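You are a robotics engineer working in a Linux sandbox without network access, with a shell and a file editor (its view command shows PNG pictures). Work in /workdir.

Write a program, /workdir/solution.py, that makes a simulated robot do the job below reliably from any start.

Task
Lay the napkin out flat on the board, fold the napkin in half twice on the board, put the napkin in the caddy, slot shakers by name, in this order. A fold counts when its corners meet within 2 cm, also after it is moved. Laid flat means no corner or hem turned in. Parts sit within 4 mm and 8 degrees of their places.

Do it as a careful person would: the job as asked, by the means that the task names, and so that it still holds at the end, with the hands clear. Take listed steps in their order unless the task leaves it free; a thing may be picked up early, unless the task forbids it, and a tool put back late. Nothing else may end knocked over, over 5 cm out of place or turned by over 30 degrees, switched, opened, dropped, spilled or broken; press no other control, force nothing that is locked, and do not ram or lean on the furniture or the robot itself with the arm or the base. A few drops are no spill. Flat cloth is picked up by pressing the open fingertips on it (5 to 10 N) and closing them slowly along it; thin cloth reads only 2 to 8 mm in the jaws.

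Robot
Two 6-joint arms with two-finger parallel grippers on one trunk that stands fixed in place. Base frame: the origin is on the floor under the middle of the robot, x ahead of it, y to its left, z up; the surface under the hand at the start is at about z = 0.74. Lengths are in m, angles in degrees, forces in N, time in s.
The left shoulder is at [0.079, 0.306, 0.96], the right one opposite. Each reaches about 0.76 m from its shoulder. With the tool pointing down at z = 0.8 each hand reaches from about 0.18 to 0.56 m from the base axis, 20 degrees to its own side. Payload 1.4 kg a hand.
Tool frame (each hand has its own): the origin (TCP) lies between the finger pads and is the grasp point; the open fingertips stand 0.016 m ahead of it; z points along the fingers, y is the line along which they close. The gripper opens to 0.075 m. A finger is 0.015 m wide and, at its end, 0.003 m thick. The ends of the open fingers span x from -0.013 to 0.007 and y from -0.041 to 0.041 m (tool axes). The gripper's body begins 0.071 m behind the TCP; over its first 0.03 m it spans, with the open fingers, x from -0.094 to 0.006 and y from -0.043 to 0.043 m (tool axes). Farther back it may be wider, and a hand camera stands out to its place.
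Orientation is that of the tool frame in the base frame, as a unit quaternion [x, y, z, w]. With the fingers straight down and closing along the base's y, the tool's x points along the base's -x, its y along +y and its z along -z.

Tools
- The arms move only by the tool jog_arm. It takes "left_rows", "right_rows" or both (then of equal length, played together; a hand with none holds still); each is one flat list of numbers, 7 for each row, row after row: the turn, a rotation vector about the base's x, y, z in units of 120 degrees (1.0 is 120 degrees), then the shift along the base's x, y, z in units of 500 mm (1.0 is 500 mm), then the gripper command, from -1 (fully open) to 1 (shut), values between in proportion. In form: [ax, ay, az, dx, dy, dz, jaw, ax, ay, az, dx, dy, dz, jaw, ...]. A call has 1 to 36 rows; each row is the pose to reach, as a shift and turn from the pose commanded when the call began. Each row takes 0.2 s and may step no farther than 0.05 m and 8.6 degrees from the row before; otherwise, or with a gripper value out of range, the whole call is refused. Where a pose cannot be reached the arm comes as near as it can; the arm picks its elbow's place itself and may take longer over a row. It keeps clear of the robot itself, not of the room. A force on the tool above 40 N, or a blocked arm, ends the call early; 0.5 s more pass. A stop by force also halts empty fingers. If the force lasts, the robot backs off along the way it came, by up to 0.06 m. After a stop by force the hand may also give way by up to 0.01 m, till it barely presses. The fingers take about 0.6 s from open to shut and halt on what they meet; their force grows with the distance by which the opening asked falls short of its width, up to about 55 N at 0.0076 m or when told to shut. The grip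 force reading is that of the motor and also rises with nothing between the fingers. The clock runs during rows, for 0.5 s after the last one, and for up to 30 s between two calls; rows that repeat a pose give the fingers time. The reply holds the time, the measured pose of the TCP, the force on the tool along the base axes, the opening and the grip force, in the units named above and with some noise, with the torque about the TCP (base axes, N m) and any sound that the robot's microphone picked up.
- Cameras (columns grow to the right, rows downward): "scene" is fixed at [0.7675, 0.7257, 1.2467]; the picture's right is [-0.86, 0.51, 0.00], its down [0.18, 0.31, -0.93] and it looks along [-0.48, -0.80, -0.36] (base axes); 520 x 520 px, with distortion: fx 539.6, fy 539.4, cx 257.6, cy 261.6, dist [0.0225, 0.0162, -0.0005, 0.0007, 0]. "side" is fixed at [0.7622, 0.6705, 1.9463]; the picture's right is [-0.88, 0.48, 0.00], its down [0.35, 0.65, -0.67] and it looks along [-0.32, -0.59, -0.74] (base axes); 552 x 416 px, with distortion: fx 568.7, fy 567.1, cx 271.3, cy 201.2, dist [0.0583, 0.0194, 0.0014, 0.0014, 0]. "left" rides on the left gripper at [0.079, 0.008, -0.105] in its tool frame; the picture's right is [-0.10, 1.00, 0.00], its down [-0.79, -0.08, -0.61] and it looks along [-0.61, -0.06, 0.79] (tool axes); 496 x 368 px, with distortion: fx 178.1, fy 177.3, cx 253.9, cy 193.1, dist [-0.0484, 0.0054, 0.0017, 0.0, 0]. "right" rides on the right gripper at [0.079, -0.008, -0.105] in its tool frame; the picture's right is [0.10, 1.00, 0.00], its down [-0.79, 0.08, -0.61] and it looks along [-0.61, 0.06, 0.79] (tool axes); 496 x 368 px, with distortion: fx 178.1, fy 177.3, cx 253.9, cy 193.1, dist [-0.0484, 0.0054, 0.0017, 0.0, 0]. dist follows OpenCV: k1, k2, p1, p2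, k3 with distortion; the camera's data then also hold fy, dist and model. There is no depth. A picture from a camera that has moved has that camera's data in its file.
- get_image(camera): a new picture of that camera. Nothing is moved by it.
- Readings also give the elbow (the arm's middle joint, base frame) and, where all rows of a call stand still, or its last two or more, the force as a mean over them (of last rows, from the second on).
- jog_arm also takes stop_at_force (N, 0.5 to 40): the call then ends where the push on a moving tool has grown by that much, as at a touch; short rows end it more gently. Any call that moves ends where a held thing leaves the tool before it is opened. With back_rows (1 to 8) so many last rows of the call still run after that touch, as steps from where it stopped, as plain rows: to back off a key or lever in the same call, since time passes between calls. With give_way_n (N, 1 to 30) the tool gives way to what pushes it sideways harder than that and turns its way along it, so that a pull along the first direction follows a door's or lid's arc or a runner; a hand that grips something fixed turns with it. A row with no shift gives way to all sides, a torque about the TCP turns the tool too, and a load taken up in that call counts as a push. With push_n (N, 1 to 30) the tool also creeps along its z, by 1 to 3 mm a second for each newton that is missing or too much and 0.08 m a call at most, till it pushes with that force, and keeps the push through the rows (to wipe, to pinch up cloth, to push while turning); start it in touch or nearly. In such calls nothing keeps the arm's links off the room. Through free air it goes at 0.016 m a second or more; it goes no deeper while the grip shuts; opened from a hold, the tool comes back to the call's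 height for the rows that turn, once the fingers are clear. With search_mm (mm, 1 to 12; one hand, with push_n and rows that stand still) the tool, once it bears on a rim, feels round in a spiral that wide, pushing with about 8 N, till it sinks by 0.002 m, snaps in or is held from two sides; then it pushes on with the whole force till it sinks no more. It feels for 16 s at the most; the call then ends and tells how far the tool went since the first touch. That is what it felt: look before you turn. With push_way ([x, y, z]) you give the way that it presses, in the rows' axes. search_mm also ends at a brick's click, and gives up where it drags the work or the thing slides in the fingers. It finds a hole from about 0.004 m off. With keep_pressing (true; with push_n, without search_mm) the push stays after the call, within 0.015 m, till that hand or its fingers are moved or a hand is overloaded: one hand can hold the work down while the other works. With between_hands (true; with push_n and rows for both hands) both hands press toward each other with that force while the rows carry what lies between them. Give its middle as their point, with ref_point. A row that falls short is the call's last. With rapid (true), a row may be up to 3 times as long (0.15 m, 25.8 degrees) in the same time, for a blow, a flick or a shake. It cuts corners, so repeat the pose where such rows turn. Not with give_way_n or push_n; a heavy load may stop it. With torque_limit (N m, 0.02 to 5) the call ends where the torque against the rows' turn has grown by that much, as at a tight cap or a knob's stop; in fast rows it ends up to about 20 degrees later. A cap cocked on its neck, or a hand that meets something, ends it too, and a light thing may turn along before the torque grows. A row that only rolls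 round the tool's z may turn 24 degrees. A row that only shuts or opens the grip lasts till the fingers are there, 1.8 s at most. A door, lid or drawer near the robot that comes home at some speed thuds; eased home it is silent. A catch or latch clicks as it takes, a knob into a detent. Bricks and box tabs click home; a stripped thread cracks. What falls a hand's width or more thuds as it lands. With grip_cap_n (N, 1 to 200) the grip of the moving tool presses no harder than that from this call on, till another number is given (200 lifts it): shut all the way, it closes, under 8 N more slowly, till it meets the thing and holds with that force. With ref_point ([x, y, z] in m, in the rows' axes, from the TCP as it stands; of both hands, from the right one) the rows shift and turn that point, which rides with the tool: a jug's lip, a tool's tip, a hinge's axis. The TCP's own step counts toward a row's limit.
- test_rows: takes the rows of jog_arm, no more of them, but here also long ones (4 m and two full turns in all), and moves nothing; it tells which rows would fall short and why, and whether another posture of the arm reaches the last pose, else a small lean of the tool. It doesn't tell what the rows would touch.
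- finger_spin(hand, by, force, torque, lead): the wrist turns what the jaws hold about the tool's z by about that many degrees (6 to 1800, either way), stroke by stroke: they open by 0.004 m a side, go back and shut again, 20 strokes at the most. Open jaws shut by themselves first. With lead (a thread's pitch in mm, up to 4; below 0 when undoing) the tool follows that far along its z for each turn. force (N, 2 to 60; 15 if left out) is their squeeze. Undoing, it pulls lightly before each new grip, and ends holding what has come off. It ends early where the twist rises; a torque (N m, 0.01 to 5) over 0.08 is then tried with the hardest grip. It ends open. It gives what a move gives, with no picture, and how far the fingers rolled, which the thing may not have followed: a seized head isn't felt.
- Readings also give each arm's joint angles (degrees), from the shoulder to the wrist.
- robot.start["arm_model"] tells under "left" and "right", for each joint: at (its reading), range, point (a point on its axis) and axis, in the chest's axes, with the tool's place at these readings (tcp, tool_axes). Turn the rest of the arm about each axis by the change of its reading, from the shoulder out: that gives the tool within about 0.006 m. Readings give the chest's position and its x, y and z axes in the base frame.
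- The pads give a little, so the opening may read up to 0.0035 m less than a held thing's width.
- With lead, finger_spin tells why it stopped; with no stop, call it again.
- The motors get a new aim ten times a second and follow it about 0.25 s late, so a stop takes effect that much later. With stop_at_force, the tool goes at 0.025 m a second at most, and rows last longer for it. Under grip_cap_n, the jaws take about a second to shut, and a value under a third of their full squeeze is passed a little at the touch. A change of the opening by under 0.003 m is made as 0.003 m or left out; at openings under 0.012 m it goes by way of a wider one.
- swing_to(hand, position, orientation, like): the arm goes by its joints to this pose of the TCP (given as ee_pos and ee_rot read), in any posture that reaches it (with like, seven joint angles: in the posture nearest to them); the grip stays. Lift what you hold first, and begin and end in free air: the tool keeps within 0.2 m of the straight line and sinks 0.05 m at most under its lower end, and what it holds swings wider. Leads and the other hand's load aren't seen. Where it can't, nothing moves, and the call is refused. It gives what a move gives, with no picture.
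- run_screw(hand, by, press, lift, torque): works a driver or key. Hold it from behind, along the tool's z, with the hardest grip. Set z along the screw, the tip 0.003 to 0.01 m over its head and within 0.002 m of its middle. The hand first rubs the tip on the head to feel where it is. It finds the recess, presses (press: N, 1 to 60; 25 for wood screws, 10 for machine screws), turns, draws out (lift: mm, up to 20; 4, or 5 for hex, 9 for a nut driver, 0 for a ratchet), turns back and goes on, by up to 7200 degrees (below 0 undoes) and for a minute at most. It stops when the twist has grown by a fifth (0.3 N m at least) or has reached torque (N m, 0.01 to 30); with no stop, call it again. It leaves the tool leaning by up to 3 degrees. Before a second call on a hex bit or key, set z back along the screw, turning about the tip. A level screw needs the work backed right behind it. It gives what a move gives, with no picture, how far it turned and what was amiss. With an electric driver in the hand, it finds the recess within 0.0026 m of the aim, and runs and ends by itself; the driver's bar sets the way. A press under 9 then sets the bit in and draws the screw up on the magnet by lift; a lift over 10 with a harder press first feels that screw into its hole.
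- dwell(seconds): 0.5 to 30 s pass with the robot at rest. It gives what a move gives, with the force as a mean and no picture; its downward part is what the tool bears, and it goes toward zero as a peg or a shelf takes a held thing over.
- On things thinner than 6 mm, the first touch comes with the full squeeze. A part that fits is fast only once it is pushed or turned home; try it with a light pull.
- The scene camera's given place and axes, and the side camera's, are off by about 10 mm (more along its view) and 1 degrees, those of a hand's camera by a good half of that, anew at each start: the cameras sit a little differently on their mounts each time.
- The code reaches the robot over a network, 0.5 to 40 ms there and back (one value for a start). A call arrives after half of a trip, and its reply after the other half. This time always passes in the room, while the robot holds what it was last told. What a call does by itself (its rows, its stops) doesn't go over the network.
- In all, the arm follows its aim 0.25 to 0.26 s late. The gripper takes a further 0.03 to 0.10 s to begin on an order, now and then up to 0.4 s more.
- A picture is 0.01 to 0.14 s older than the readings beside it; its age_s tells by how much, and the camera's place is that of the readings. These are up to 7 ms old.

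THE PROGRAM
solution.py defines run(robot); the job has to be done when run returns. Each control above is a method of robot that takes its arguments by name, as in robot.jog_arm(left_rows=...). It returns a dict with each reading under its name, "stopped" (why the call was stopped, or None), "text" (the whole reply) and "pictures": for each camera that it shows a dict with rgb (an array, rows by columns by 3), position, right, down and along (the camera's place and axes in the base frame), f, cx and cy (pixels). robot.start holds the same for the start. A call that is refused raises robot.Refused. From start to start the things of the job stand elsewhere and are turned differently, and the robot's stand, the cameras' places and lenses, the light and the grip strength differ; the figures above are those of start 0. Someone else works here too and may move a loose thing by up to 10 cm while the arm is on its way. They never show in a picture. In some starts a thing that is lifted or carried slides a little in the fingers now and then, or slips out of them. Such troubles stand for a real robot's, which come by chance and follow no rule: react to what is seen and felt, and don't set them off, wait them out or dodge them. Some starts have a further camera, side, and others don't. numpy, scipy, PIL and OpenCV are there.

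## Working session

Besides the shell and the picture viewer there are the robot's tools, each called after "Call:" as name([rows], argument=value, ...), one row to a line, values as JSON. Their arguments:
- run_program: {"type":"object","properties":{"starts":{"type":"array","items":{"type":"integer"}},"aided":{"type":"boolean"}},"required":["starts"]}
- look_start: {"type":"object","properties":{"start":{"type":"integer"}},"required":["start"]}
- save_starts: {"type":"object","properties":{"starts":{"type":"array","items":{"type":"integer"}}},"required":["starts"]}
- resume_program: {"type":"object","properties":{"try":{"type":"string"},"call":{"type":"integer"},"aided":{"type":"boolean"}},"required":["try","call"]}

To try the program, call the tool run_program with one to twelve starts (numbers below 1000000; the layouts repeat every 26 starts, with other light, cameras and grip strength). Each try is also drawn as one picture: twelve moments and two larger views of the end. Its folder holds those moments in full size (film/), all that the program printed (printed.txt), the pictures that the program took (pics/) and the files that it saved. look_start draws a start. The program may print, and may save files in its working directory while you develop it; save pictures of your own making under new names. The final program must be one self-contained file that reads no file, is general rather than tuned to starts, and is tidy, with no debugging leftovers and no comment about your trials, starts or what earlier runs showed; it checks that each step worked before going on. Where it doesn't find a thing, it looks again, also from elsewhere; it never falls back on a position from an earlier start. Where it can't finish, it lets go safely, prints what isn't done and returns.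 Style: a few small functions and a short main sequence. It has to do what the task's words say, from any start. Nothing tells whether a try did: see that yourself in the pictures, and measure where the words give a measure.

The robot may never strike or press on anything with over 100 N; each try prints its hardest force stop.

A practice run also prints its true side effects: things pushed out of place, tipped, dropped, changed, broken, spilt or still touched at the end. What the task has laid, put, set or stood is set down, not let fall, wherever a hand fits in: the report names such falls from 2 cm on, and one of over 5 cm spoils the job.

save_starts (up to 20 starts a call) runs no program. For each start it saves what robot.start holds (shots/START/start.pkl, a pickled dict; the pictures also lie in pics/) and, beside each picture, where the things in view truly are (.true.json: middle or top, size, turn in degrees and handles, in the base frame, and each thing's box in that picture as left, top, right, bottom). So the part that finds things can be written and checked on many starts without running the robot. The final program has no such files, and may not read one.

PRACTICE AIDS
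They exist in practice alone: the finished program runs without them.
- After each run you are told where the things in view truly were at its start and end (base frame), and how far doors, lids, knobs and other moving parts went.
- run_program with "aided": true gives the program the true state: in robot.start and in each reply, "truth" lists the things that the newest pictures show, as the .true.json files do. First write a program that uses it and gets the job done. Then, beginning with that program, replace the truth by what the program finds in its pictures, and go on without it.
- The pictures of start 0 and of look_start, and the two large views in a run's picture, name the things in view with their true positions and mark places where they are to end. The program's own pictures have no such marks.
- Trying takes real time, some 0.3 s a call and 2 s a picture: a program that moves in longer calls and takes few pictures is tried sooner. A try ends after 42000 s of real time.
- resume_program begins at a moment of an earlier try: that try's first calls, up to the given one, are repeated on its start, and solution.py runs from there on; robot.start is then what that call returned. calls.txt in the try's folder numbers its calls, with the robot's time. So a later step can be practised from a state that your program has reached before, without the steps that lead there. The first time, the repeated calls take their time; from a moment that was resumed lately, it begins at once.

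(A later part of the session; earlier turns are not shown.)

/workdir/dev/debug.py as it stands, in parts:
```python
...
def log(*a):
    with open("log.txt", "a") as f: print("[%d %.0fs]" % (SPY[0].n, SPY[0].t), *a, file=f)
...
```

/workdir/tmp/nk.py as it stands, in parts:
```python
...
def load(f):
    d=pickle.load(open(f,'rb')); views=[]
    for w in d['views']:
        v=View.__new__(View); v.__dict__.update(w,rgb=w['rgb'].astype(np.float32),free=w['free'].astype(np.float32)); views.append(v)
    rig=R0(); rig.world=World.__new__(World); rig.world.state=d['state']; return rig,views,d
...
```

```bash
cd /workdir; sed -n 80,200p exp/p17.py; cat tmp/tab2.py; cat tmp/rep.py; cat tmp/mock.py | head -60
```

```text
    hands_at(rig, grips, sep, [place @ pose([0.09, 0, 0.115])])
    for steps in ([(0.06, 0.095), (0.03, 0.07)], [(0.012, 0.035), (0, 0.014)]):
        seen = napkin_on_board(rig, [rig.look(hand) for hand in HANDS])
        hem = hem_frame(near_corners(seen))[:3, :3]; corner = open_corner(seen, 135)[0]
        frames = [pose(corner, hem) @ pose([x + 0.002, -(sep / 2 + 0.004), z]) for x, z in steps]
        hands_at(rig, grips, sep, frames, 0.06)
    rig.settle({hand: frames[-1] @ shifted(T, side_of(hand) * sep / 2 * LEFT) for hand, T in grips.items()}); probe("placed2")
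    let_go(rig, pinches)
    return 135
def flip2(rig, pinches, grips, hem, V):
    d = V.get("hem", 0.02); R = 0.148 - d; sep = 0.156
    grips = {hand: shifted(T, -apply(T, TIP)[0] * AHEAD) for hand, T in grips.items()}
    def turned(t):
        return {hand: leaned(turned_about(T, apply(T, TIP), t * V.get("yaw", (0, 0))[hand == "right"]), np.radians(t * V.get("pitch", 0)) * LEFT) for hand, T in grips.items()}
    hands_at(rig, grips, sep, [hem @ pose([d + x, 0, z]) for x, z in ((0.005, 0.04), (0.02, 0.09), (0.03, R + 0.004), (0.045, R))], 0.08); probe("top2")
    z = V.get("z", 0.016); short = V.get("short", 0.008)
    for angles in ((68, 52), (38, 24, np.degrees(np.arcsin(z / R)))):
        seen = napkin_on_board(rig, [rig.look(hand) for hand in HANDS])
        far = {hand: seen.farthest(direction(45 * side_of(hand))) for hand in HANDS}
        end = hem_frame(far); end = pose(open_corner(seen, 45)[0], end[:3, :3]) @ pose([0, -sep / 2, 0]); log("end", ((end - board_top(rig))[:2, 3] * 1000).round(), round(heading_of(end[:3, 0])))
        for a in angles:
            if R * np.sin(np.radians(a)) < z - 0.001: continue
            f = end @ pose([-d - short - R + R * np.cos(np.radians(a)), 0, R * np.sin(np.radians(a))])
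            hands_at(rig, turned(min((90 - a) / 60, 1)), sep, [f], 0.08)
        probe("mid2" if angles[0] == 68 else "low2")
    snap2("low2", "left")
    way = end[:3, 0]; kind = V.get("brush", "loose"); drop = (z - V.get("zb", 0.011)) * UP
    opening, steps, speed = dict(loose=(0.013, [(0.03, 1), (0.08, 1)], 0.05), wide=(0.05, [(0.025, 0), (0.026, 1), (0.1, 1)], 0.05), run=(0.045, [(0.07, 1), (0.115, 1)], 0.09))[kind]
    if kind == "loose": rig.grip(dict.fromkeys(HANDS, opening), rows=1)
    rig.openings.update(dict.fromkeys(HANDS, opening))
    stop = rig.go({hand: [f @ shifted(T, [x, side_of(hand) * sep / 2, 0] - t * drop) for x, t in steps] for hand, T in turned(1).items()}, speed); probe("brushed"); log("brush stop", stop)
    rig.go({hand: shifted(rig.tool(hand), 0.01 * way + 0.04 * UP) for hand in HANDS}, 0.1); rig.busy.clear()
    return 45
def close_up(rig, point, tag):
    hand = rig.nearer(point); v = rig.look_at(hand, point, 0.85, 0); u = v.project(point).astype(int)
    a = np.pad(np.clip(v.rgb, 0, 255).astype(np.uint8), ((90, 90), (90, 90), (0, 0)))[u[1]:u[1] + 180, u[0]:u[0] + 180]
    if a.size: cv2.imwrite("s%03d_%s.png" % (SPY[0].n, tag), cv2.resize(a, (440, 440), interpolation=cv2.INTER_CUBIC)[..., ::-1])
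def sweep(rig, n, opened):
    corner, normals = open_corner(n, opened); hand = rig.nearer(corner); rig.openings[hand] = 0.0
    P = [corner + [x, -0.035, z] for x, z in ((-0.1, 0.03), (-0.09, 0.011), (0.0, 0.01), (0.04, 0.012))]
    rig.travel({hand: tool_pose(P[0], 0)}); rig.go({hand: [tool_pose(p, 0) for p in P[1:]]}, 0.07); rig.rise([hand], BOARD_Z + 0.05)
def iron(rig, n, opened, way, inset):
    corner, normals = open_corner(n, opened); out = unit(sum(normals)); hand = rig.nearer(corner)
    p = corner - inset * out; q = Pinch(p - 0.02 * direction(heading_of(out) + way), p + 0.02 * direction(heading_of(out) + way), rig.bearing(hand, p))
    rig.openings[hand] = 0.0; T = shifted(q.pose(rig, hand), 0.03 * UP)
    rig.travel({hand: T}); rig.go({hand: shifted(T, -0.012 * UP)}); rig.settle({hand: shifted(T, -0.012 * UP)}); rig.grip({hand: 0.0}, rows=10, **pressing(4))
    rig.jog({hand: q.rows(np.r_[0, np.linspace(0.013, 0.05, 8), 0.05])}, **pressing(4)); rig.rise([hand], BOARD_Z + 0.05, 0.08)
def carry(rig, n, opened, V):
    hand = "right"; inside = compartment(rig)
    goal = onto_board(rig, np.array([0.36, inside[1, 3], BOARD_Z]), 0.105); goal[0] = max(goal[0], onto_board(rig, inside[:3, 3], 0.105)[0] - 0.03)
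    swivel(rig, n, np.array([0.16, 0.16]), n.yaw, -n.yaw, goal); TAG[0] = "slid"; n = see_napkin(rig); result(rig, "slid")
    kind = V.get("carry", "side")
    if kind == "side": pinch = hem_pinch(n.side_middle(2), direction(n.yaw - 90), V.get("dc", 0.04), 0, 0.002)
    elif kind == "top": pinch = Pinch(n.side_middle(2) + 0.012 * direction(n.yaw + 90), n.side_middle(2) + 0.07 * direction(n.yaw + 90), 0)
    else:
        c = n.farthest(direction(opened + 180)); pinch = pleat(c, unit(n.middle - c), rig.bearing(hand, c), 0.022, 0.066)
    if pick_up(rig, {hand: pinch}, 0.022):
        probe("heldC"); T = rig.tool(hand); back = n.middle - pinch.middle - pinch.drift * pinch.bite
        end = inside[:3, 3] - back - 0.02 * LEFT; tip = rig.tip(hand); rim = apply(inside, [0, 0.1, 0])
        P = [at_height(tip, 0.788), np.array([end[0], rim[1], 0.79]), np.array([end[0], rim[1] - 0.1, 0.785]), at_height(end, 0.762)]
        rig.go({hand: [shifted(T, p - tip) for p in P]}, 0.07); probe("carried")
    rig.jog({hand: pinch.rows(np.r_[0, np.linspace(0.013, 0.04, 4), 0.04])}); rig.rise([hand], CLEAR_Z, 0.1); rig.busy.clear()
    v = rig.look_at(hand, inside[:3, 3], 0.97, 0); note(rig, "caddy", [v], None, inside[:3, 3])

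VARIANTS = {2758: dict(hem=0.027, brush="loose", carry="side"), 2784: dict(hem=0.027, brush="wide", carry="top"), 2810: dict(hem=0.027, brush="run", z=0.06, carry="pleat"),
            2836: dict(brush="loose", carry="side"), 2862: dict(drape=1, carry="top"), 2197: dict(drape=1, carry="side"),
            2223: dict(hem=0.022, brush="loose", pitch=20, carry="pleat"), 2170: dict(drape=1, hem=0.027, carry="pleat"), 2196: dict(brush="wide", yaw=(-40, -40), carry="top"),
            2035: dict(hem=0.027, brush="wide", z=0.035, carry="side"), 2061: dict(drape=1, hem=0.027, carry="side"), 2087: dict(brush="run", z=0.04, yaw=(-40, -40), carry="pleat")}
def experiment(robot):
    V = VARIANTS[START]; log("V", V); CAP[0] = 200
    PAR.update(dict(left=(0.006, 0.018, 0), right=(0.001, 0.004, 0)) if V.get("drape") else dict(left=(0.002, 0.016, 0), right=(-0.005, 0.005, 0)))
    rig = Rig(robot); survey(rig); RIG[:] = [rig]
    n = lay_flat(rig); log("FLAT"); CAP[0] = 480
    while not fold_by_corners(rig, push_away(rig, n)): n = lay_flat(rig)
    TAG[0] = "strip"; n = see_napkin(rig); result(rig, "strip")
    TAG[0] = "turned"; n = turn_strip(rig, n)
    TAG[0] = "fold2"; opened = (drape2 if V.get("drape") else flip2)(rig, *take_end(rig, n, V), V)
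    TAG[0] = "square"; n = see_napkin(rig); result(rig, "square"); close_up(rig, open_corner(n, opened)[0], "near1")
    C = truth_now(rig); TAG[0] = "fixed"
    if V.get("drape"): iron(rig, n, opened, 0, 0.032)
    elif C[[0, 3], 0].mean() < C[[1, 2], 0].mean() - 0.012: sweep(rig, n, opened)
    else: iron(rig, n, opened, 0, 0.032)
    n = see_napkin(rig); result(rig, "fixed"); close_up(rig, open_corner(n, opened)[0], "near2")
    if spread(truth("napkin", "own_corners")) < 70: carry(rig, n, opened, V); result(rig, "caddy")
import sys,glob,re,numpy as np,ast
run=sys.argv[1]; rx=sys.argv[2]
for d in sorted(glob.glob('/workdir/runs/%s_*'%run),key=lambda d:int(d.split('start')[-1])):
    L=open(d+'/log.txt').read().split('\n'); s=d.split('start')[-1]
    V=[l.split(' V ')[1] for l in L if ' V ' in l]
    print(s,re.sub(r"[' ]","",V[0]) if V else '','gaps',' '.join('/'.join(re.findall(r'\], (0\.\d+)\)',l)) for l in L if '] pick' in l),'closed',[float(l.split()[-1]) for l in L if '] closed' in l]); out=[]
    for l in L:
        m=re.search(r'[=#](%s) (\[\[.*?\]\])'%rx,l)
        if m:
            t=m.group(1); C=np.array(ast.literal_eval(m.group(2))); f=lambda v:'(%s)'%','.join(map(str,v))
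            if np.linalg.norm(C[0]-C[1])>170 and np.linalg.norm(C[3]-C[2])>170: out.append('%s R%s L%s'%(t,f(C[3]-C[0]),f(C[2]-C[1])))
            else: o=C[1]*[1,1,0]; out.append('%s 2%s 0%s 3%s z%d S%d'%(t,f(C[2]-o),f(C[0]-o),f(C[3]-o),C[1][2],max(np.linalg.norm(a-b) for a in C for b in C)))
    print('    '+' | '.join(out))
import sys,glob,cv2,numpy as np,re
# usage: rep.py run 'logregex' 'pat,pat' width rows_per_start(last n pictures) [starts]
run,rx,pats,w=sys.argv[1],sys.argv[2],sys.argv[3],int(sys.argv[4]); per=int(sys.argv[5]) if len(sys.argv)>5 else 1
ds=sorted((d for r in run.split(',') for d in glob.glob('/workdir/runs/%s_*'%r)),key=lambda d:(d.split('/')[-1][:3],int(d.split('start')[-1])))
if len(sys.argv)>6: ds=[d for d in ds if d.split('start')[-1] in sys.argv[6].split(',')]
rows=[]
for d in ds:
    s=d.split('start')[-1]
    if rx:
        for l in open(d+'/log.txt'):
            if re.search(rx,l): print(s,re.sub(r', ',',',l.rstrip().split('] ',1)[-1])[:210])
    ims=[]
    for p in pats.split(',') if pats else []:
        fs=sorted(glob.glob(d+'/s[0-9]*_'+p+'.png')); im=cv2.imread(fs[-1]) if fs else np.zeros((w,w,3),np.uint8)
        im=cv2.resize(im,(w,w),interpolation=cv2.INTER_AREA); cv2.putText(im,s+' '+p,(3,12),0,0.42,(0,255,255),1); ims.append(im)
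    if ims: rows.append(np.hstack(ims))
if rows:
    while len(rows)%per: rows.append(rows[0]*0)
    cv2.imwrite('/workdir/tmp/m.png',np.vstack([np.hstack(rows[i:i+per]) for i in range(0,len(rows),per)]))
"""Ideal kinematic stand-in for the robot: catches errors and tells leans and misses."""
import glob, pickle, json, sys, os, time
for f in sorted(glob.glob('/workdir/parts/*.py')): exec(open(f).read())
np.set_printoptions(suppress=True, linewidth=200, precision=3)
def log(*a): VERB and print("   ", *a)
VERB = 0
def probe(tag):
    r = RIG[0]; OUT.append("%s[%s]" % (tag, " ".join("%s%d" % (h[0], round(np.degrees(np.arccos(min(1, -r.tool(h)[2, 2]))))) + ("!%d" % (1000 * r.robot.miss[h]) if r.robot.miss[h] > 0.002 else "") for h in HANDS)))
    r.robot.miss = dict.fromkeys(HANDS, 0)
def snap2(*a): pass
def rocked(*a): pass
class Fake:
    def __init__(s, k):
        s.start = pickle.load(open(f'/workdir/shots/{k}/start.pkl', 'rb')); s.r = dict(s.start); s.miss = dict.fromkeys(HANDS, 0); s.t = 0
        s.arms = {h: Arm(s.start["arm_model"][h], s.start["chest position"]) for h in HANDS}
    def jog_arm(s, **kw):
        s.r = dict(s.r, stopped=None, text="")
        for h in HANDS:
            if h + "_rows" in kw:
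                rows = np.reshape(kw[h + "_rows"], (-1, 7)); assert len(rows) <= 36; A = pose(s.r[h + "_ee_pos"], Rotation.from_quat(s.r[h + "_ee_rot"]).as_matrix()); n = len(rows)
                for row in rows[::-3][::-1]:
                    T = nudged(A, np.r_[row[3:6] * 0.5, np.radians(row[:3] * 120)]); q, m = s.arms[h].solve(T); s.miss[h] = max(s.miss[h], m)
                if "push_n" in kw: T[2, 3] -= apply(T, TIP)[2] - BOARD_Z
                s.r[h + "_ee_pos"], s.r[h + "_ee_rot"] = T[:3, 3], Rotation.from_matrix(T[:3, :3]).as_quat()
                s.r[h + "_joint angles"] = np.insert(np.degrees(q), 2, 0); s.r[h + "_finger_gap"] = max((1 - row[6]) / 2 * 0.075, 0.003)
        s.t += 0.2 * n + 0.5
        return s.r
    def test_rows(s, **kw): return dict(text="every row is in reach")
RIG = []; OUT = []
def make(k):
    rig = Rig(Fake(k)); T = {}; RIG[:] = [rig]; OUT[:] = []
    for f in glob.glob(f'/workdir/shots/{k}/pics/*.true.json'):
        for t in json.load(open(f))['things']: T.setdefault(t['name'], t)
    c = np.array(T['caddy'].get('top', T['caddy'].get('centre'))); c[0] += 0.036 * ('top' in T['caddy']); b = T['board'].get('top', T['board'].get('centre'))
    rig.world.reset("board", b); rig.world.reset("caddy", c); rig.look = lambda *a, **k: None; rig.things = T
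    return rig
def rect(x0, x1, y0, y1):
    g = Grid(((x0 + x1) / 2, (y0 + y1) / 2), (0.5, 0.5), 0.001)
    return Napkin((g.xy[..., 0] > x0) & (g.xy[..., 0] < x1) & (g.xy[..., 1] > y0) & (g.xy[..., 1] < y1), g, BOARD_Z)
SEEN = [None]
def napkin_on_board(rig, views): return SEEN[0]
```

```bash
cd /workdir; cat > tmp/gar.py <<'E'
import pickle,glob,json,numpy as np,sys
for s in (2249,2275,2301):
    d=glob.glob('runs/111_start%d'%s)[0]; C=pickle.load(open(d+'/calls.pkl','rb')); last=None
    for i,(n,kw,r) in enumerate(C):
        for t in r.get('truth') or []:
            if t['name'].startswith('garlic') and 'shaker' in t['name']:
                c=np.array(t['centre'])
                if last is None or np.linalg.norm(c-last[1])>0.002: print(s,'call',i+1,'prev seen',last and last[0],c,t.get('tilt'))
                last=(i+1,c)
    print([l[:90] for l in open(d+'/log.txt') if 'pick' in l or 'FLAT' in l][:4])
for k in range(26):
    T={}
    for f in glob.glob(f'shots/{k}/pics/*.true.json'):
        for t in json.load(open(f))['things']: T.setdefault(t['name'],t)
    b=np.array(T['board'].get('top',T['board'].get('centre')))
    S=sorted([((np.array(t['centre'])-b)[:2]*1000).round().astype(int).tolist() for n,t in T.items() if n.endswith('shaker')],key=lambda p:p[1])
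    print(k,b[:2],S)
E
python3 tmp/gar.py
```

```text
2249 call 1 prev seen None [0.396 0.016 0.788] 0
2249 call 199 prev seen 198 [0.382 0.034 0.79 ] 11
2249 call 200 prev seen 199 [0.351 0.077 0.768] 90
['[112 143s] FLAT\n', "[130 165s] pick False [('l', 't0', [-6, 1], 0.0), ('r', 't0', [-2, -1], 0.0021)]\n", "[186 236s] pick True [('l', 't0', [-9, -4], 0.0018), ('r', 't0', [-1, 0], 0.0021)]\n", "[237 303s] pick True [('l', 't27', [-4, -3], 0.0018), ('r', 't27', [-4, -9], 0.0021)]\n"]
2275 call 1 prev seen None [0.396 0.016 0.788] 0
2275 call 150 prev seen 149 [0.375 0.037 0.79 ] 6
2275 call 151 prev seen 150 [0.333 0.071 0.768] 90
['[66 88s] FLAT\n', "[84 111s] pick False [('l', 't0', [-7, -2], 0.0), ('r', 't0', [-3, -1], 0.0016)]\n", "[137 179s] pick True [('l', 't0', [-9, -1], 0.0016), ('r', 't0', [-5, 2], 0.0021)]\n", "[190 256s] pick True [('l', 't12', [6, 0], 0.0025)]\n"]
2301 call 1 prev seen None [0.396 0.016 0.788] 0
['[67 89s] FLAT\n', "[85 111s] pick True [('l', 't0', [-3, 2], 0.0019), ('r', 't0', [-1, 0], 0.0017)]\n", "[132 176s] pick True [('l', 't27', [-3, -16], 0.0021), ('r', 't27', [-6, -3], 0.0029)]\n", "[234 305s] pick True [('r', 't3', [-2, -3], 0.0023)]\n"]
0 [ 0.41  -0.222] [[-58, 248], [143, 316], [-110, 316], [41, 358], [-28, 385]]
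1 [ 0.502 -0.015] [[-114, 256], [57, 289], [154, 337], [-101, 364], [-26, 369]]
2 [0.515 0.082] [[110, 260], [-96, 290], [-196, 319], [83, 347], [-29, 368]]
3 [ 0.463 -0.058] [[-133, 254], [88, 321], [-107, 364], [46, 373], [-41, 386]]
4 [ 0.344 -0.21 ] [[-65, 245], [98, 278], [21, 302], [81, 357], [-59, 389]]
5 [0.359 0.344] [[78, 285], [-125, 303], [84, 366], [-47, 375], [-113, 376]]
6 [ 0.514 -0.116] [[-143, 284], [6, 335], [-81, 359], [108, 384], [-149, 392]]
7 [ 0.409 -0.005] [[-58, 269], [73, 288], [13, 325], [-128, 369], [92, 375]]
8 [ 0.465 -0.06 ] [[124, 268], [0, 289], [-183, 339], [26, 360], [114, 366]]
9 [0.441 0.137] [[23, 252], [-130, 255], [-16, 367], [64, 376], [-103, 392]]
10 [ 0.408 -0.11 ] [[57, 286], [-103, 305], [20, 353], [151, 363], [-109, 379]]
11 [ 0.504 -0.099] [[-86, 254], [145, 258], [43, 331], [-108, 362], [118, 378]]
12 [ 0.509 -0.205] [[-50, 275], [125, 290], [-178, 342], [134, 364], [-29, 378]]
13 [ 0.44 -0.26] [[-44, 276], [173, 292], [-146, 298], [61, 368], [-21, 384]]
14 [0.402 0.197] [[56, 261], [-76, 270], [-136, 321], [71, 346], [6, 377]]
15 [ 0.495 -0.008] [[125, 271], [18, 272], [-177, 321], [134, 359], [18, 378]]
16 [ 0.407 -0.004] [[-157, 270], [37, 283], [-37, 308], [52, 354], [-84, 380]]
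17 [ 0.508 -0.101] [[143, 266], [-78, 287], [30, 351], [-31, 359], [-151, 372]]
18 [ 0.496 -0.01 ] [[-121, 244], [93, 301], [17, 321], [97, 363], [-115, 389]]
19 [0.459 0.045] [[55, 272], [-135, 299], [-52, 327], [-153, 368], [153, 383]]
20 [ 0.465 -0.061] [[-142, 250], [57, 273], [10, 294], [-49, 364], [79, 366]]
21 [ 0.357 -0.068] [[55, 275], [-150, 287], [-6, 344], [-129, 357], [149, 383]]
22 [ 0.457 -0.111] [[77, 259], [-180, 297], [15, 336], [-48, 340], [98, 363]]
23 [ 0.346 -0.262] [[66, 279], [-44, 292], [-99, 326], [77, 341], [19, 376]]
24 [ 0.408 -0.01 ] [[101, 294], [-91, 306], [30, 359], [106, 382], [-44, 383]]
25 [ 0.462 -0.062] [[81, 244], [-80, 254], [7, 296], [-188, 383], [48, 385]]
```

```bash
cd /workdir; cat tmp/cl.py; python3 tmp/cl.py 111 2275 138 156; grep -n "" runs/111_start2275/log.txt | sed -n 18,48p | cut -c1-200
```

```text
import pickle,sys,numpy as np
np.set_printoptions(suppress=True,precision=3,linewidth=200)
r,s,lo,hi=sys.argv[1:5]
C=pickle.load(open('/workdir/runs/%s_start%s/calls.pkl'%(r,s),'rb'))
for i,(n,kw,x) in enumerate(C,1):
    if int(lo)<=i<=int(hi):
        T={t['name']:t for t in x.get('truth') or []}
        print(i,n,{k:(len(v)//7 if 'rows' in k else v) for k,v in kw.items()},x.get('t'),'L',x.get('left_ee_pos'),x.get('left_contact_force'),x.get('left_finger_gap'),'R',x.get('right_ee_pos'),x.get('right_finger_gap'),x.get('stopped') or '', T.get('napkin',{}).get('own_corners',[0,0])[1] if n=='get_image' else '', T.get('board',{}).get('top','') if n=='get_image' else '', [ (k[:3],t['tilt']) for k,t in T.items() if 'shaker' in k and t['tilt']>3])
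138 jog_arm {'left_rows': 36, 'right_rows': 36} 187.5 L [0.478, -0.1247, 0.8905] [8.9, -8.8, 1.0] 0.0016 R [0.4593, -0.402, 0.8979] 0.0021    []
139 jog_arm {'left_rows': 1, 'right_rows': 1} 188.2 L [0.4665, -0.1262, 0.8863] [7.3, -8.0, -0.2] 0.0016 R [0.447, -0.4026, 0.8894] 0.0021    []
140 get_image {'camera': 'left'} None L None None None R None None  [0.379, -0.087, 0.763]  []
141 get_image {'camera': 'right'} None L None None None R None None  [0.379, -0.087, 0.763]  []
142 jog_arm {'left_rows': 8, 'right_rows': 8} 190.9 L [0.4358, -0.108, 0.8451] [-5.7, -1.4, 0.0] 0.0016 R [0.3832, -0.3888, 0.8432] 0.0021    []
143 get_image {'camera': 'left'} None L None None None R None None  [0.379, -0.087, 0.763]  []
144 get_image {'camera': 'right'} None L None None None R None None  [0.379, -0.087, 0.763]  []
145 jog_arm {'left_rows': 8, 'right_rows': 8} 193.6 L [0.4122, -0.1028, 0.7882] [-1.5, -8.3, -0.5] 0.0016 R [0.3561, -0.3878, 0.7866] 0.0021    []
146 jog_arm {'left_rows': 1, 'right_rows': 1} 194.4 L [0.4101, -0.0989, 0.7809] [-1.4, -10.0, 1.2] 0.0016 R [0.3537, -0.3884, 0.7837] 0.0021    []
147 jog_arm {'left_rows': 1, 'right_rows': 1} 195.2 L [0.4103, -0.0967, 0.7817] [-10.3, -5.6, 0.9] 0.0016 R [0.352, -0.3889, 0.7828] 0.0021    []
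148 jog_arm {'left_rows': 1, 'right_rows': 1} 195.9 L [0.4098, -0.0913, 0.7805] [-8.0, -8.6, 0.3] 0.0016 R [0.3498, -0.3914, 0.784] 0.0022    []
149 get_image {'camera': 'scene'} None L None None None R None None  [0.373, -0.081, 0.763]  []
150 jog_arm {'left_rows': 6, 'right_rows': 6} 197.7 L [0.4074, 0.0034, 0.7652] [3.0, -2.8, 1.1] 0.0394 R [0.3359, -0.4432, 0.7951] 0.0445    [('gar', 6)]
151 jog_arm {'left_rows': 6, 'right_rows': 6} 199.5 L [0.4025, 0.0131, 0.875] [-0.9, -0.5, -2.2] 0.0394 R [0.3357, -0.443, 0.8892] 0.0445    [('gar', 90)]
152 jog_arm {'left_rows': 1} 200.2 L [0.403, 0.0147, 0.8837] [-0.1, 0.3, -0.1] 0.0394 R [0.3358, -0.4433, 0.8892] 0.0445    [('gar', 90)]
153 jog_arm {'left_rows': 15, 'right_rows': 15} 203.8 L [0.272, 0.5035, 0.9717] [-2.1, -0.5, -1.0] 0.0394 R [0.3583, -0.2648, 0.9612] 0.0    [('gar', 90)]
154 get_image {'camera': 'right'} None L None None None R None None  [0.39, -0.019, 0.741]  [('gar', 90)]
155 jog_arm {'left_rows': 5, 'right_rows': 5} 205.5 L [0.27, 0.5077, 0.9718] [1.1, 1.4, 0.8] 0.0394 R [0.5004, -0.2532, 0.9601] 0.0    [('gar', 90)]
156 get_image {'camera': 'right'} None L None None None R None None  [0.39, -0.019, 0.741]  [('gar', 90)]
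18:[102 135s] checkpoint
19:[113 148s] @draw_c z[1 1 1 1] open 0.98 err [2 4 5 1] A0.95 [314 304 311 316] b[2 4 0 4]
20:[113 148s] checkpoint
21:[125 163s] @draw_c z[1 1 1 1] open 0.98 err [2 4 4 1] A0.96 [312 308 314 314] b[3 4 2 5]
22:[125 163s] checkpoint
23:[137 179s] rock [[-12, 4], [-30, -1], [7, 7], [11, 9]]
24:[137 179s] pick True [('l', 't0', [-9, -1], 0.0016), ('r', 't0', [-5, 2], 0.0021)]
25:[141 188s] @fold_b z[  1   1  96 113] open 0.48 err [72 13  3 78] A0.58 [158 329 176 306] b[-45   1   5  -6]
26:[141 188s] checkpoint
27:[144 191s] @fold_b z[ 1  1 55 68] open 0.47 err [ 90  19   4 113] A0.47 [153 335 144 293] b[-30   0   5   6]
28:[144 191s] checkpoint
29:[149 196s] #placed [[-92, -142, 1], [-68, 178, 1], [-34, 176, 2], [-93, -127, 3]] tips [[-38, 179, 12], [-88, -128, 9]] [0.0016, 0.0022]
30:[156 206s] @strip z[  1 -21 -21   1] open 0.48 err [136  19   3 127] A0.43 [128 315 124 297] b[0 6 5 3]
31:[156 206s] checkpoint
32:[157 206s] =strip [[-104, -69, 1], [-52, 241, -21], [-26, 259, -21], [-61, 34, 1]] pairs [[-43, -103, 0], [-26, -18, 0]] spread 337 open 0.48 top 29
33:[157 206s] swivel right -80 far 0.39 tilt 0
34:[172 228s] @turned z[ 1 -1 -1  2] open 0.46 err [  3   3 127 139] A0.43 [299 124 325 136] b[12  5  1 -3]
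35:[172 228s] checkpoint
36:[173 228s] =turned [[-177, 128, 1], [84, 222, -1], [114, 214, -1], [-69, 133, 2]] pairs [[-108, -5, -1], [-30, 8, 0]] spread 302 open 0.46 top 25
37:[173 228s] axis 11
38:[190 256s] rock [[-28, -22, -17, -13, 18, -21, 10], [7, 7, 6, 7, 9, 11, 9]]
39:[190 256s] pick True [('l', 't12', [6, 0], 0.0025)]
40:[193 260s] @fold2 z[12 -2 -1  1] open 0.45 err [ 29  47 118 146] A0.22 [294  80 325 117] b[-13 -23   5   2]
41:[193 260s] checkpoint
42:[193 260s] E moved [3. 1. 0.]
43:[210 279s] rock [[32, 21, -18, -17, 25, 24, 12], [11, 10, 10, 11, 10, 11, 12]]
44:[210 279s] pick True [('r', 't3', [-2, -1], 0.0022)]
45:[211 279s] #heldE [[-180, 123, 12], [91, 224, -2], [120, 212, -1], [-94, 123, 2]] tips [[-162, 115, 7], [-118, 35, 12]] [0.0025, 0.0022]
46:[213 284s] #top2 [[-169, 154, 316], [-123, 156, 82], [-116, 50, 28], [-139, 149, 276]] tips [[-165, 138, 330], [-142, 34, 339]] [0.0026, 0.0023]
47:[217 288s] LAND [-58, -123, 2] hang [16, -113, -55] sep 105
48:[222 296s] LAND [-56, -146, 4] hang [28, -147, -58] sep 111
```

```bash
cd /workdir; for d in runs/109_* runs/110_* runs/111_*; do echo -n "${d#runs/} "; grep -o "hem': [0-9.]*" $d/log.txt | head -1 | tr '\n' ' '; grep -h "LAND" $d/log.txt | sed 's/.*LAND//; s/, /,/g' | tr '\n' '|'; echo; done; python3 tmp/tab2.py 111 'strip|turned|heldE|placed2|square'
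```

```text
109_start1983  Ahigh [12,60,8] hang [-11,50,33] at [24,14,1] sep 110| Ehigh [38,45,8] hang [3,15,29] at [-34,3,1] sep 114| fast [7,4,26] hang [10,13,29] at [-77,89,28] sep 117| toA [32,13,2] hang [10,14,28] at [-16,67,1] sep 116| toE [44,7,8] hang [12,10,27] at [23,137,1] sep 116| tight [8,-4,26] hang [11,-6,26] at [-86,89,54] sep 120| base [6,-4,25] hang [6,-3,26] at [-61,85,27] sep 120| base [10,-3,25] hang [9,-4,26] at [-84,91,38] sep 120|
109_start2009  drag [39,36,11] hang [-7,17,31] at [-17,34,5] sep 118| plunge [32,32,7] hang [-1,21,29] at [-27,55,3] sep 122| Afront [55,33,6] hang [-2,29,37] at [-30,52,3] sep 123| Efront [45,62,9] hang [-1,25,27] at [-36,1,3] sep 124| Ehigh2 [39,20,-2] hang [26,27,9] at [-48,-65,3] sep 124| slack [67,68,5] hang [11,42,35] at [-66,12,4] sep 106| base [66,66,6] hang [-2,32,39] at [-60,6,3] sep 120| base [62,63,6] hang [1,32,37] at [-61,9,3] sep 122|
109_start2118  fast [80,51,16] hang [-8,-2,21] at [-26,70,1] sep 111| toA [34,14,4] hang [19,-20,10] at [-37,45,2] sep 117| tight [19,1,0] hang [10,-12,7] at [-24,76,2] sep 126| drag [17,6,1] hang [19,-10,7] at [-15,64,4] sep 126| plunge [14,-9,0] hang [17,-8,7] at [-18,97,1] sep 126| Ahigh [41,29,4] hang [33,33,5] at [-112,67,37] sep 125| base [25,7,3] hang [33,14,4] at [-25,94,2] sep 124| base [27,8,3] hang [22,-4,6] at [-35,75,2] sep 125|
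109_start2144  fast [169,18,0] hang [75,-15,53] at [-44,78,1] sep 107| toA [134,4,0] hang [76,1,55] at [-37,66,1] sep 117| tight [138,-17,0] hang [69,-13,60] at [-25,98,1] sep 122| drag [146,-17,0] hang [68,-9,60] at [-16,95,1] sep 121| plunge [105,-21,0] hang [75,-18,60] at [-10,121,1] sep 120| Ahigh [44,-76,54] hang [52,-79,55] at [-9,130,41] sep 120| base [135,-46,0] hang [60,-53,59] at [-25,117,1] sep 121| base [141,-46,0] hang [99,-42,57] at [-21,114,1] sep 119|
109_start2145  fast [16,59,-8] hang [-26,55,9] at [10,21,9] sep 117| toA [9,57,13] hang [-32,66,4] at [22,-13,1] sep 120| tight [25,57,0] hang [-12,55,8] at [13,15,1] sep 126| drag [43,142,14] hang [-20,65,6] at [26,0,1] sep 126| plunge [27,43,4] hang [-16,64,6] at [-20,29,1] sep 126| Ahigh [10,60,10] hang [-43,37,12] at [36,31,1] sep 124| base [23,26,1] hang [-13,47,2] at [5,26,1] sep 126| base [23,34,0] hang [-36,51,6] at [5,21,1] sep 127|
109_start2171  fast [55,21,5] hang [2,16,37] at [70,80,18] sep 118| toA [57,23,4] hang [1,32,38] at [62,79,13] sep 119| tight [53,17,10] hang [12,42,36] at [69,92,4] sep 124| drag [51,15,3] hang [10,47,35] at [103,94,6] sep 122| plunge [50,23,7] hang [-3,29,37] at [30,90,2] sep 122| Ahigh [42,28,0] hang [1,38,41] at [55,51,1] sep 120| base [58,19,7] hang [13,40,37] at [69,97,8] sep 121| base [66,25,10] hang [12,37,35] at [59,94,4] sep 120|
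109_start2602  Ahigh [18,-10,5] hang [7,9,21] at [-4,75,5] sep 112| Ehigh [33,35,1] hang [30,7,19] at [-38,-12,1] sep 117| fast [49,34,1] hang [19,4,17] at [-27,74,1] sep 119| toA [34,37,0] hang [9,-1,18] at [-45,44,1] sep 119| toE [29,2,3] hang [18,7,17] at [-14,115,1] sep 120| tight [23,16,19] hang [13,11,19] at [-76,86,23] sep 124| base [18,10,18] hang [19,13,18] at [-92,97,39] sep 124| base [18,11,18] hang [18,12,17] at [-98,97,44] sep 123|
109_start2628  drag [27,25,5] hang [1,0,9] at [19,18,1] sep 115| plunge [35,16,5] hang [1,8,10] at [-8,32,1] sep 118| Afront [1,10,11] hang [-2,8,12] at [-9,20,31] sep 124| Efront [29,57,-7] hang [-5,8,12] at [-18,-19,9] sep 120| Ehigh2 [-14,36,-6] hang [-11,21,11] at [35,-106,7] sep 122| slack [17,30,4] hang [0,24,10] at [4,39,1] sep 114| base [15,23,3] hang [1,21,10] at [3,41,2] sep 117| base [19,26,4] hang [2,22,9] at [2,41,1] sep 120|
109_start2654  Ahigh [12,16,13] hang [20,16,-6] at [18,67,7] sep 117| Ehigh [29,28,0] hang [28,1,-1] at [-13,-38,1] sep 117| fast [0,7,-3] hang [10,3,-6] at [0,67,4] sep 118| toA [1,2,0] hang [8,2,-7] at [-4,44,1] sep 118| toE [0,5,-1] hang [12,6,-7] at [35,89,2] sep 123| tight [2,0,0] hang [24,1,-10] at [17,67,1] sep 126| base [-1,0,0] hang [21,-1,-10] at [9,67,1] sep 124| base [3,1,0] hang [21,0,-10] at [6,65,1] sep 123|
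109_start2680  drag [19,7,0] hang [39,34,13] at [37,92,1] sep 112| plunge [-39,54,-19] hang [33,31,9] at [55,42,25] sep 115| Afront [38,0,0] hang [81,72,12] at [28,80,1] sep 117| Efront [20,18,-4] hang [33,37,14] at [-15,60,8] sep 118| Ehigh2 [33,29,-2] hang [19,12,11] at [-14,-47,3] sep 124| slack [25,12,-15] hang [31,29,8] at [1,80,16] sep 102| base [27,9,-14] hang [42,28,8] at [1,79,15] sep 118| base [21,11,-17] hang [39,26,7] at [-5,75,18] sep 119|
109_start2706  Ahigh [26,20,6] hang [12,27,15] at [13,43,10] sep 116| Ehigh [35,40,3] hang [12,-8,8] at [-10,-47,1] sep 119| fast [20,9,3] hang [22,-3,7] at [-4,74,2] sep 118| toA [20,-2,0] hang [12,-11,7] at [1,48,1] sep 119| toE [18,-9,0] hang [23,7,6] at [14,103,1] sep 121| tight [17,-7,0] hang [20,-13,4] at [0,74,1] sep 124| base [13,-8,0] hang [19,-10,5] at [-4,75,1] sep 123| base [14,-7,0] hang [17,-11,5] at [-2,74,1] sep 122|
109_start2732  drag [25,21,-1] hang [13,12,15] at [23,68,2] sep 112| plunge [85,7,0] hang [18,11,11] at [-4,58,1] sep 117| Afront [35,-17,0] hang [16,-3,8] at [40,75,1] sep 121| Efront [28,12,0] hang [8,1,6] at [-20,49,1] sep 121| Ehigh2 [20,13,-1] hang [16,-11,10] at [30,-103,2] sep 119| slack [8,-2,-3] hang [10,-7,6] at [-4,59,4] sep 98| base [17,0,-3] hang [25,0,1] at [-12,64,4] sep 118| base [15,-1,-3] hang [22,-1,1] at [-3,75,4] sep 117|
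110_start2035 hem': 0.027 
110_start2061 hem': 0.027  [-7,-54,0] hang [-14,-49,-25] sep 107| [-4,-46,0] hang [-9,-44,-24] sep 111|
110_start2087 
110_start2170 hem': 0.027  [6,16,0] hang [3,-14,-16] sep 117| [-4,0,-1] hang [3,-10,-10] sep 122|
110_start2196 
110_start2197  [30,11,0] hang [37,-1,6] sep 110| [41,21,0] hang [35,7,2] sep 114|
110_start2223 hem': 0.022 
110_start2758 hem': 0.027 
110_start2784 hem': 0.027 
110_start2810 hem': 0.027 
110_start2836 
110_start2862  [3,-86,0] hang [-14,-91,-35] sep 116| [-4,-95,0] hang [-5,-91,-19] sep 118|
111_start2113 hem': 0.042  [60,217,11] hang [22,208,53] sep 130| [61,222,11] hang [43,202,50] sep 130|
111_start2139  [12,4,-2] hang [28,3,-1] sep 101| [8,-3,-2] hang [19,-6,-4] sep 109|
111_start2165  [17,-1,0] hang [12,-12,-3] sep 111| [18,-2,0] hang [10,-20,-4] sep 117|
111_start2222 hem': 0.042  [-1,11,-3] hang [19,2,-6] sep 100| [-5,9,-3] hang [6,1,-10] sep 98|
111_start2248  [18,32,0] hang [1,15,4] sep 107| [6,13,0] hang [9,-1,-4] sep 121|
111_start2249 hem': 0.042  [23,65,-3] hang [2,73,21] sep 97| [31,97,-3] hang [46,89,16] sep 112|
111_start2274 hem': 0.032  [24,34,3] hang [11,30,13] sep 106| [22,28,3] hang [-4,26,13] sep 107|
111_start2275  [-58,-123,2] hang [16,-113,-55] sep 105| [-56,-146,4] hang [28,-147,-58] sep 111|
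111_start2301 hem': 0.032  [33,54,3] hang [6,11,20] sep 112| [37,59,4] hang [15,32,19] sep 115|
111_start2888 hem': 0.042  [37,109,7] hang [6,89,41] sep 123| [48,116,7] hang [10,95,34] sep 123|
111_start2914  [5,-2,-1] hang [15,-8,-11] sep 107| [5,-4,-2] hang [27,-8,-10] sep 119|
111_start2940  [24,24,0] hang [35,19,7] sep 113| [16,16,0] hang [28,9,5] sep 118|
2113 {hem:0.042,g:[(D,0.008),(P,0.0)],carry:hem} gaps 0.002/0.002 0.0122/0.0119 0.0027/0.0027 closed []
    strip R(-23,33,7) L(16,3,0) | turned R(11,41,6) L(16,-4,2) | turned R(21,41,7) L(12,-7,2) | heldE R(-13,30,-8) L(15,-6,1) | heldE R(42,69,11) L(15,-5,1) | placed2 2(55,232,12) 0(101,121,4) 3(79,217,18) z1 S238 | square 2(75,258,12) 0(108,139,3) 3(70,218,1) z1 S268
2139 {g:[(V,0.008),(U,0.008)],carry:closed} gaps 0.0016/0.0019 0.0074 0.003 0.0029 0.0029 closed []
    strip R(1,4,1) L(-21,-18,0) | turned R(1,17,0) L(-28,-1,0) | turned R(13,11,0) L(-26,10,0) | heldE R(11,-6,-13) L(-26,12,0) | heldE R(11,-13,-12) L(-21,15,0) | placed2 2(9,-2,1) 0(7,9,28) 3(16,-6,16) z3 S29 | square 2(9,-2,1) 0(-10,-10,19) 3(8,-19,9) z3 S27
2165 {g:[(P,0.0),(D,0.008)],carry:pleat} gaps 0.0016/0.0016 0.0026 0.0022 0.0042 closed []
    strip R(2,14,1) L(5,2,2) | turned R(9,25,2) L(4,-4,2) | turned R(24,12,1) L(1,-5,2) | heldE R(5,-10,-2) L(1,-5,2) | placed2 2(18,-2,1) 0(7,7,21) 3(13,-2,19) z1 S24 | square 2(18,-3,1) 0(12,21,17) 3(17,14,17) z1 S29
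2222 {hem:0.042,g:[(V,0.008),(U,0.008)],carry:pleat} gaps 0.0015/0.0023 0.003/0.0027 0.003 closed []
    strip R(-24,31,0) L(6,17,8) | turned R(29,30,0) L(17,0,8) | turned R(27,31,0) L(17,-1,8) | heldE R(-1,18,19) L(17,-2,8) | placed2 2(-5,9,4) 0(37,-1,21) 3(26,21,33) z7 S46 | square 2(-5,9,4) 0(13,0,5) 3(14,25,2) z7 S29
2248 {g:[(P,0.0)],carry:diag} gaps 0.0015/0.0021 0.003 0.0021 0.003 closed []
    strip R(-3,13,0) L(2,7,1) | turned R(15,10,0) L(8,0,1) | turned R(15,8,0) L(7,0,1) | heldE R(-3,-6,-14) L(-3,6,1) | placed2 2(8,13,1) 0(27,10,28) 3(24,2,15) z1 S39 | square 2(10,21,1) 0(13,-2,23) 3(8,-7,11) z1 S31
2249 {hem:0.042,g:[(U,0.008),(V,0.008)],carry:closed} gaps 0.0/0.0021 0.0018/0.0021 0.0018/0.0021 closed []
    strip R(-11,30,0) L(24,-4,0) | turned R(25,19,0) L(11,-23,1) | heldE R(29,28,9) L(10,-23,1) | placed2 2(55,85,1) 0(105,-2,16) 3(33,22,1) z8 S105 | square 2(61,81,1) 0(105,-8,17) 3(34,24,1) z5 S105
2274 {hem:0.032,g:[(P,0.0)],carry:closed} gaps 0.0017/0.002 0.0024/0.0061 0.0031 closed []
    strip R(-3,15,0) L(2,4,0) | turned R(15,4,0) L(4,-1,0) | turned R(15,4,0) L(3,-2,0) | heldE R(-1,3,18) L(3,-2,0) | placed2 2(21,28,5) 0(34,3,13) 3(34,6,31) z2 S45 | square 2(23,30,4) 0(22,7,4) 3(15,12,11) z2 S37
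2275 {g:[(D,0.008),(P,0.0)],carry:hem} gaps 0.0/0.0016 0.0016/0.0021 0.0025 0.0022 closed []
    strip R(43,103,0) L(26,18,0) | turned R(108,5,1) L(30,-8,0) | heldE R(86,0,-10) L(29,-12,1) | placed2 2(-67,-150,1) 0(8,-9,7) 3(44,-41,3) z1 S164 | square 2(-132,-113,1) 0(-14,1,-17) 3(37,-47,4) z-21 S181
2301 {hem:0.032,g:[(D,0.008),(P,0.0)],carry:diag} gaps 0.0019/0.0017 0.0021/0.0029 0.0023 closed []
    strip R(-9,8,12) L(13,1,8) | turned R(6,12,11) L(2,-13,1) | heldE R(-4,13,24) L(2,-13,1) | placed2 2(43,60,5) 0(49,-7,4) 3(46,2,29) z10 S73 | square 2(47,56,3) 0(47,-10,3) 3(17,-9,2) z2 S73
2888 {hem:0.042,g:[(P,0.0),(D,0.008)],carry:hem} gaps 0.0018/0.0022 0.0066/0.0024 closed []
    strip R(-2,-8,1) L(-7,-22,0) | turned R(-8,-3,1) L(-20,-6,0) | turned R(-7,3,1) L(-14,3,0) | heldE R(-4,9,2) L(-26,7,0) | placed2 2(50,117,8) 0(94,-11,12) 3(86,112,11) z1 S141 | square 2(50,116,8) 0(97,-11,13) 3(70,110,2) z1 S135
2914 {g:[(P,0.0),(D,0.008)],carry:closed} gaps 0.0015/0.0022 0.0028 0.0028 0.0031 closed []
    strip R(-3,17,9) L(6,8,1) | turned R(13,17,8) L(10,-2,1) | turned R(17,19,11) L(9,-4,0) | heldE R(2,4,-3) L(10,-4,1) | placed2 2(5,-3,1) 0(8,-2,18) 3(10,-1,14) z1 S18 | square 2(5,-4,2) 0(1,-7,22) 3(17,2,22) z3 S25
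2940 {g:[(U,0.008),(V,0.008)],carry:pleat} gaps 0.0016/0.0022 0.0032 0.0029 0.0042 closed []
    strip R(-2,15,1) L(-3,-14,5) | turned R(6,13,1) L(-12,-8,5) | turned R(10,12,0) L(-10,-6,4) | heldE R(7,-11,-19) L(-11,-4,5) | placed2 2(18,16,1) 0(13,12,28) 3(16,-3,11) z1 S32 | square 2(19,35,1) 0(-13,-23,10) 3(-1,-16,3) z1 S66
```

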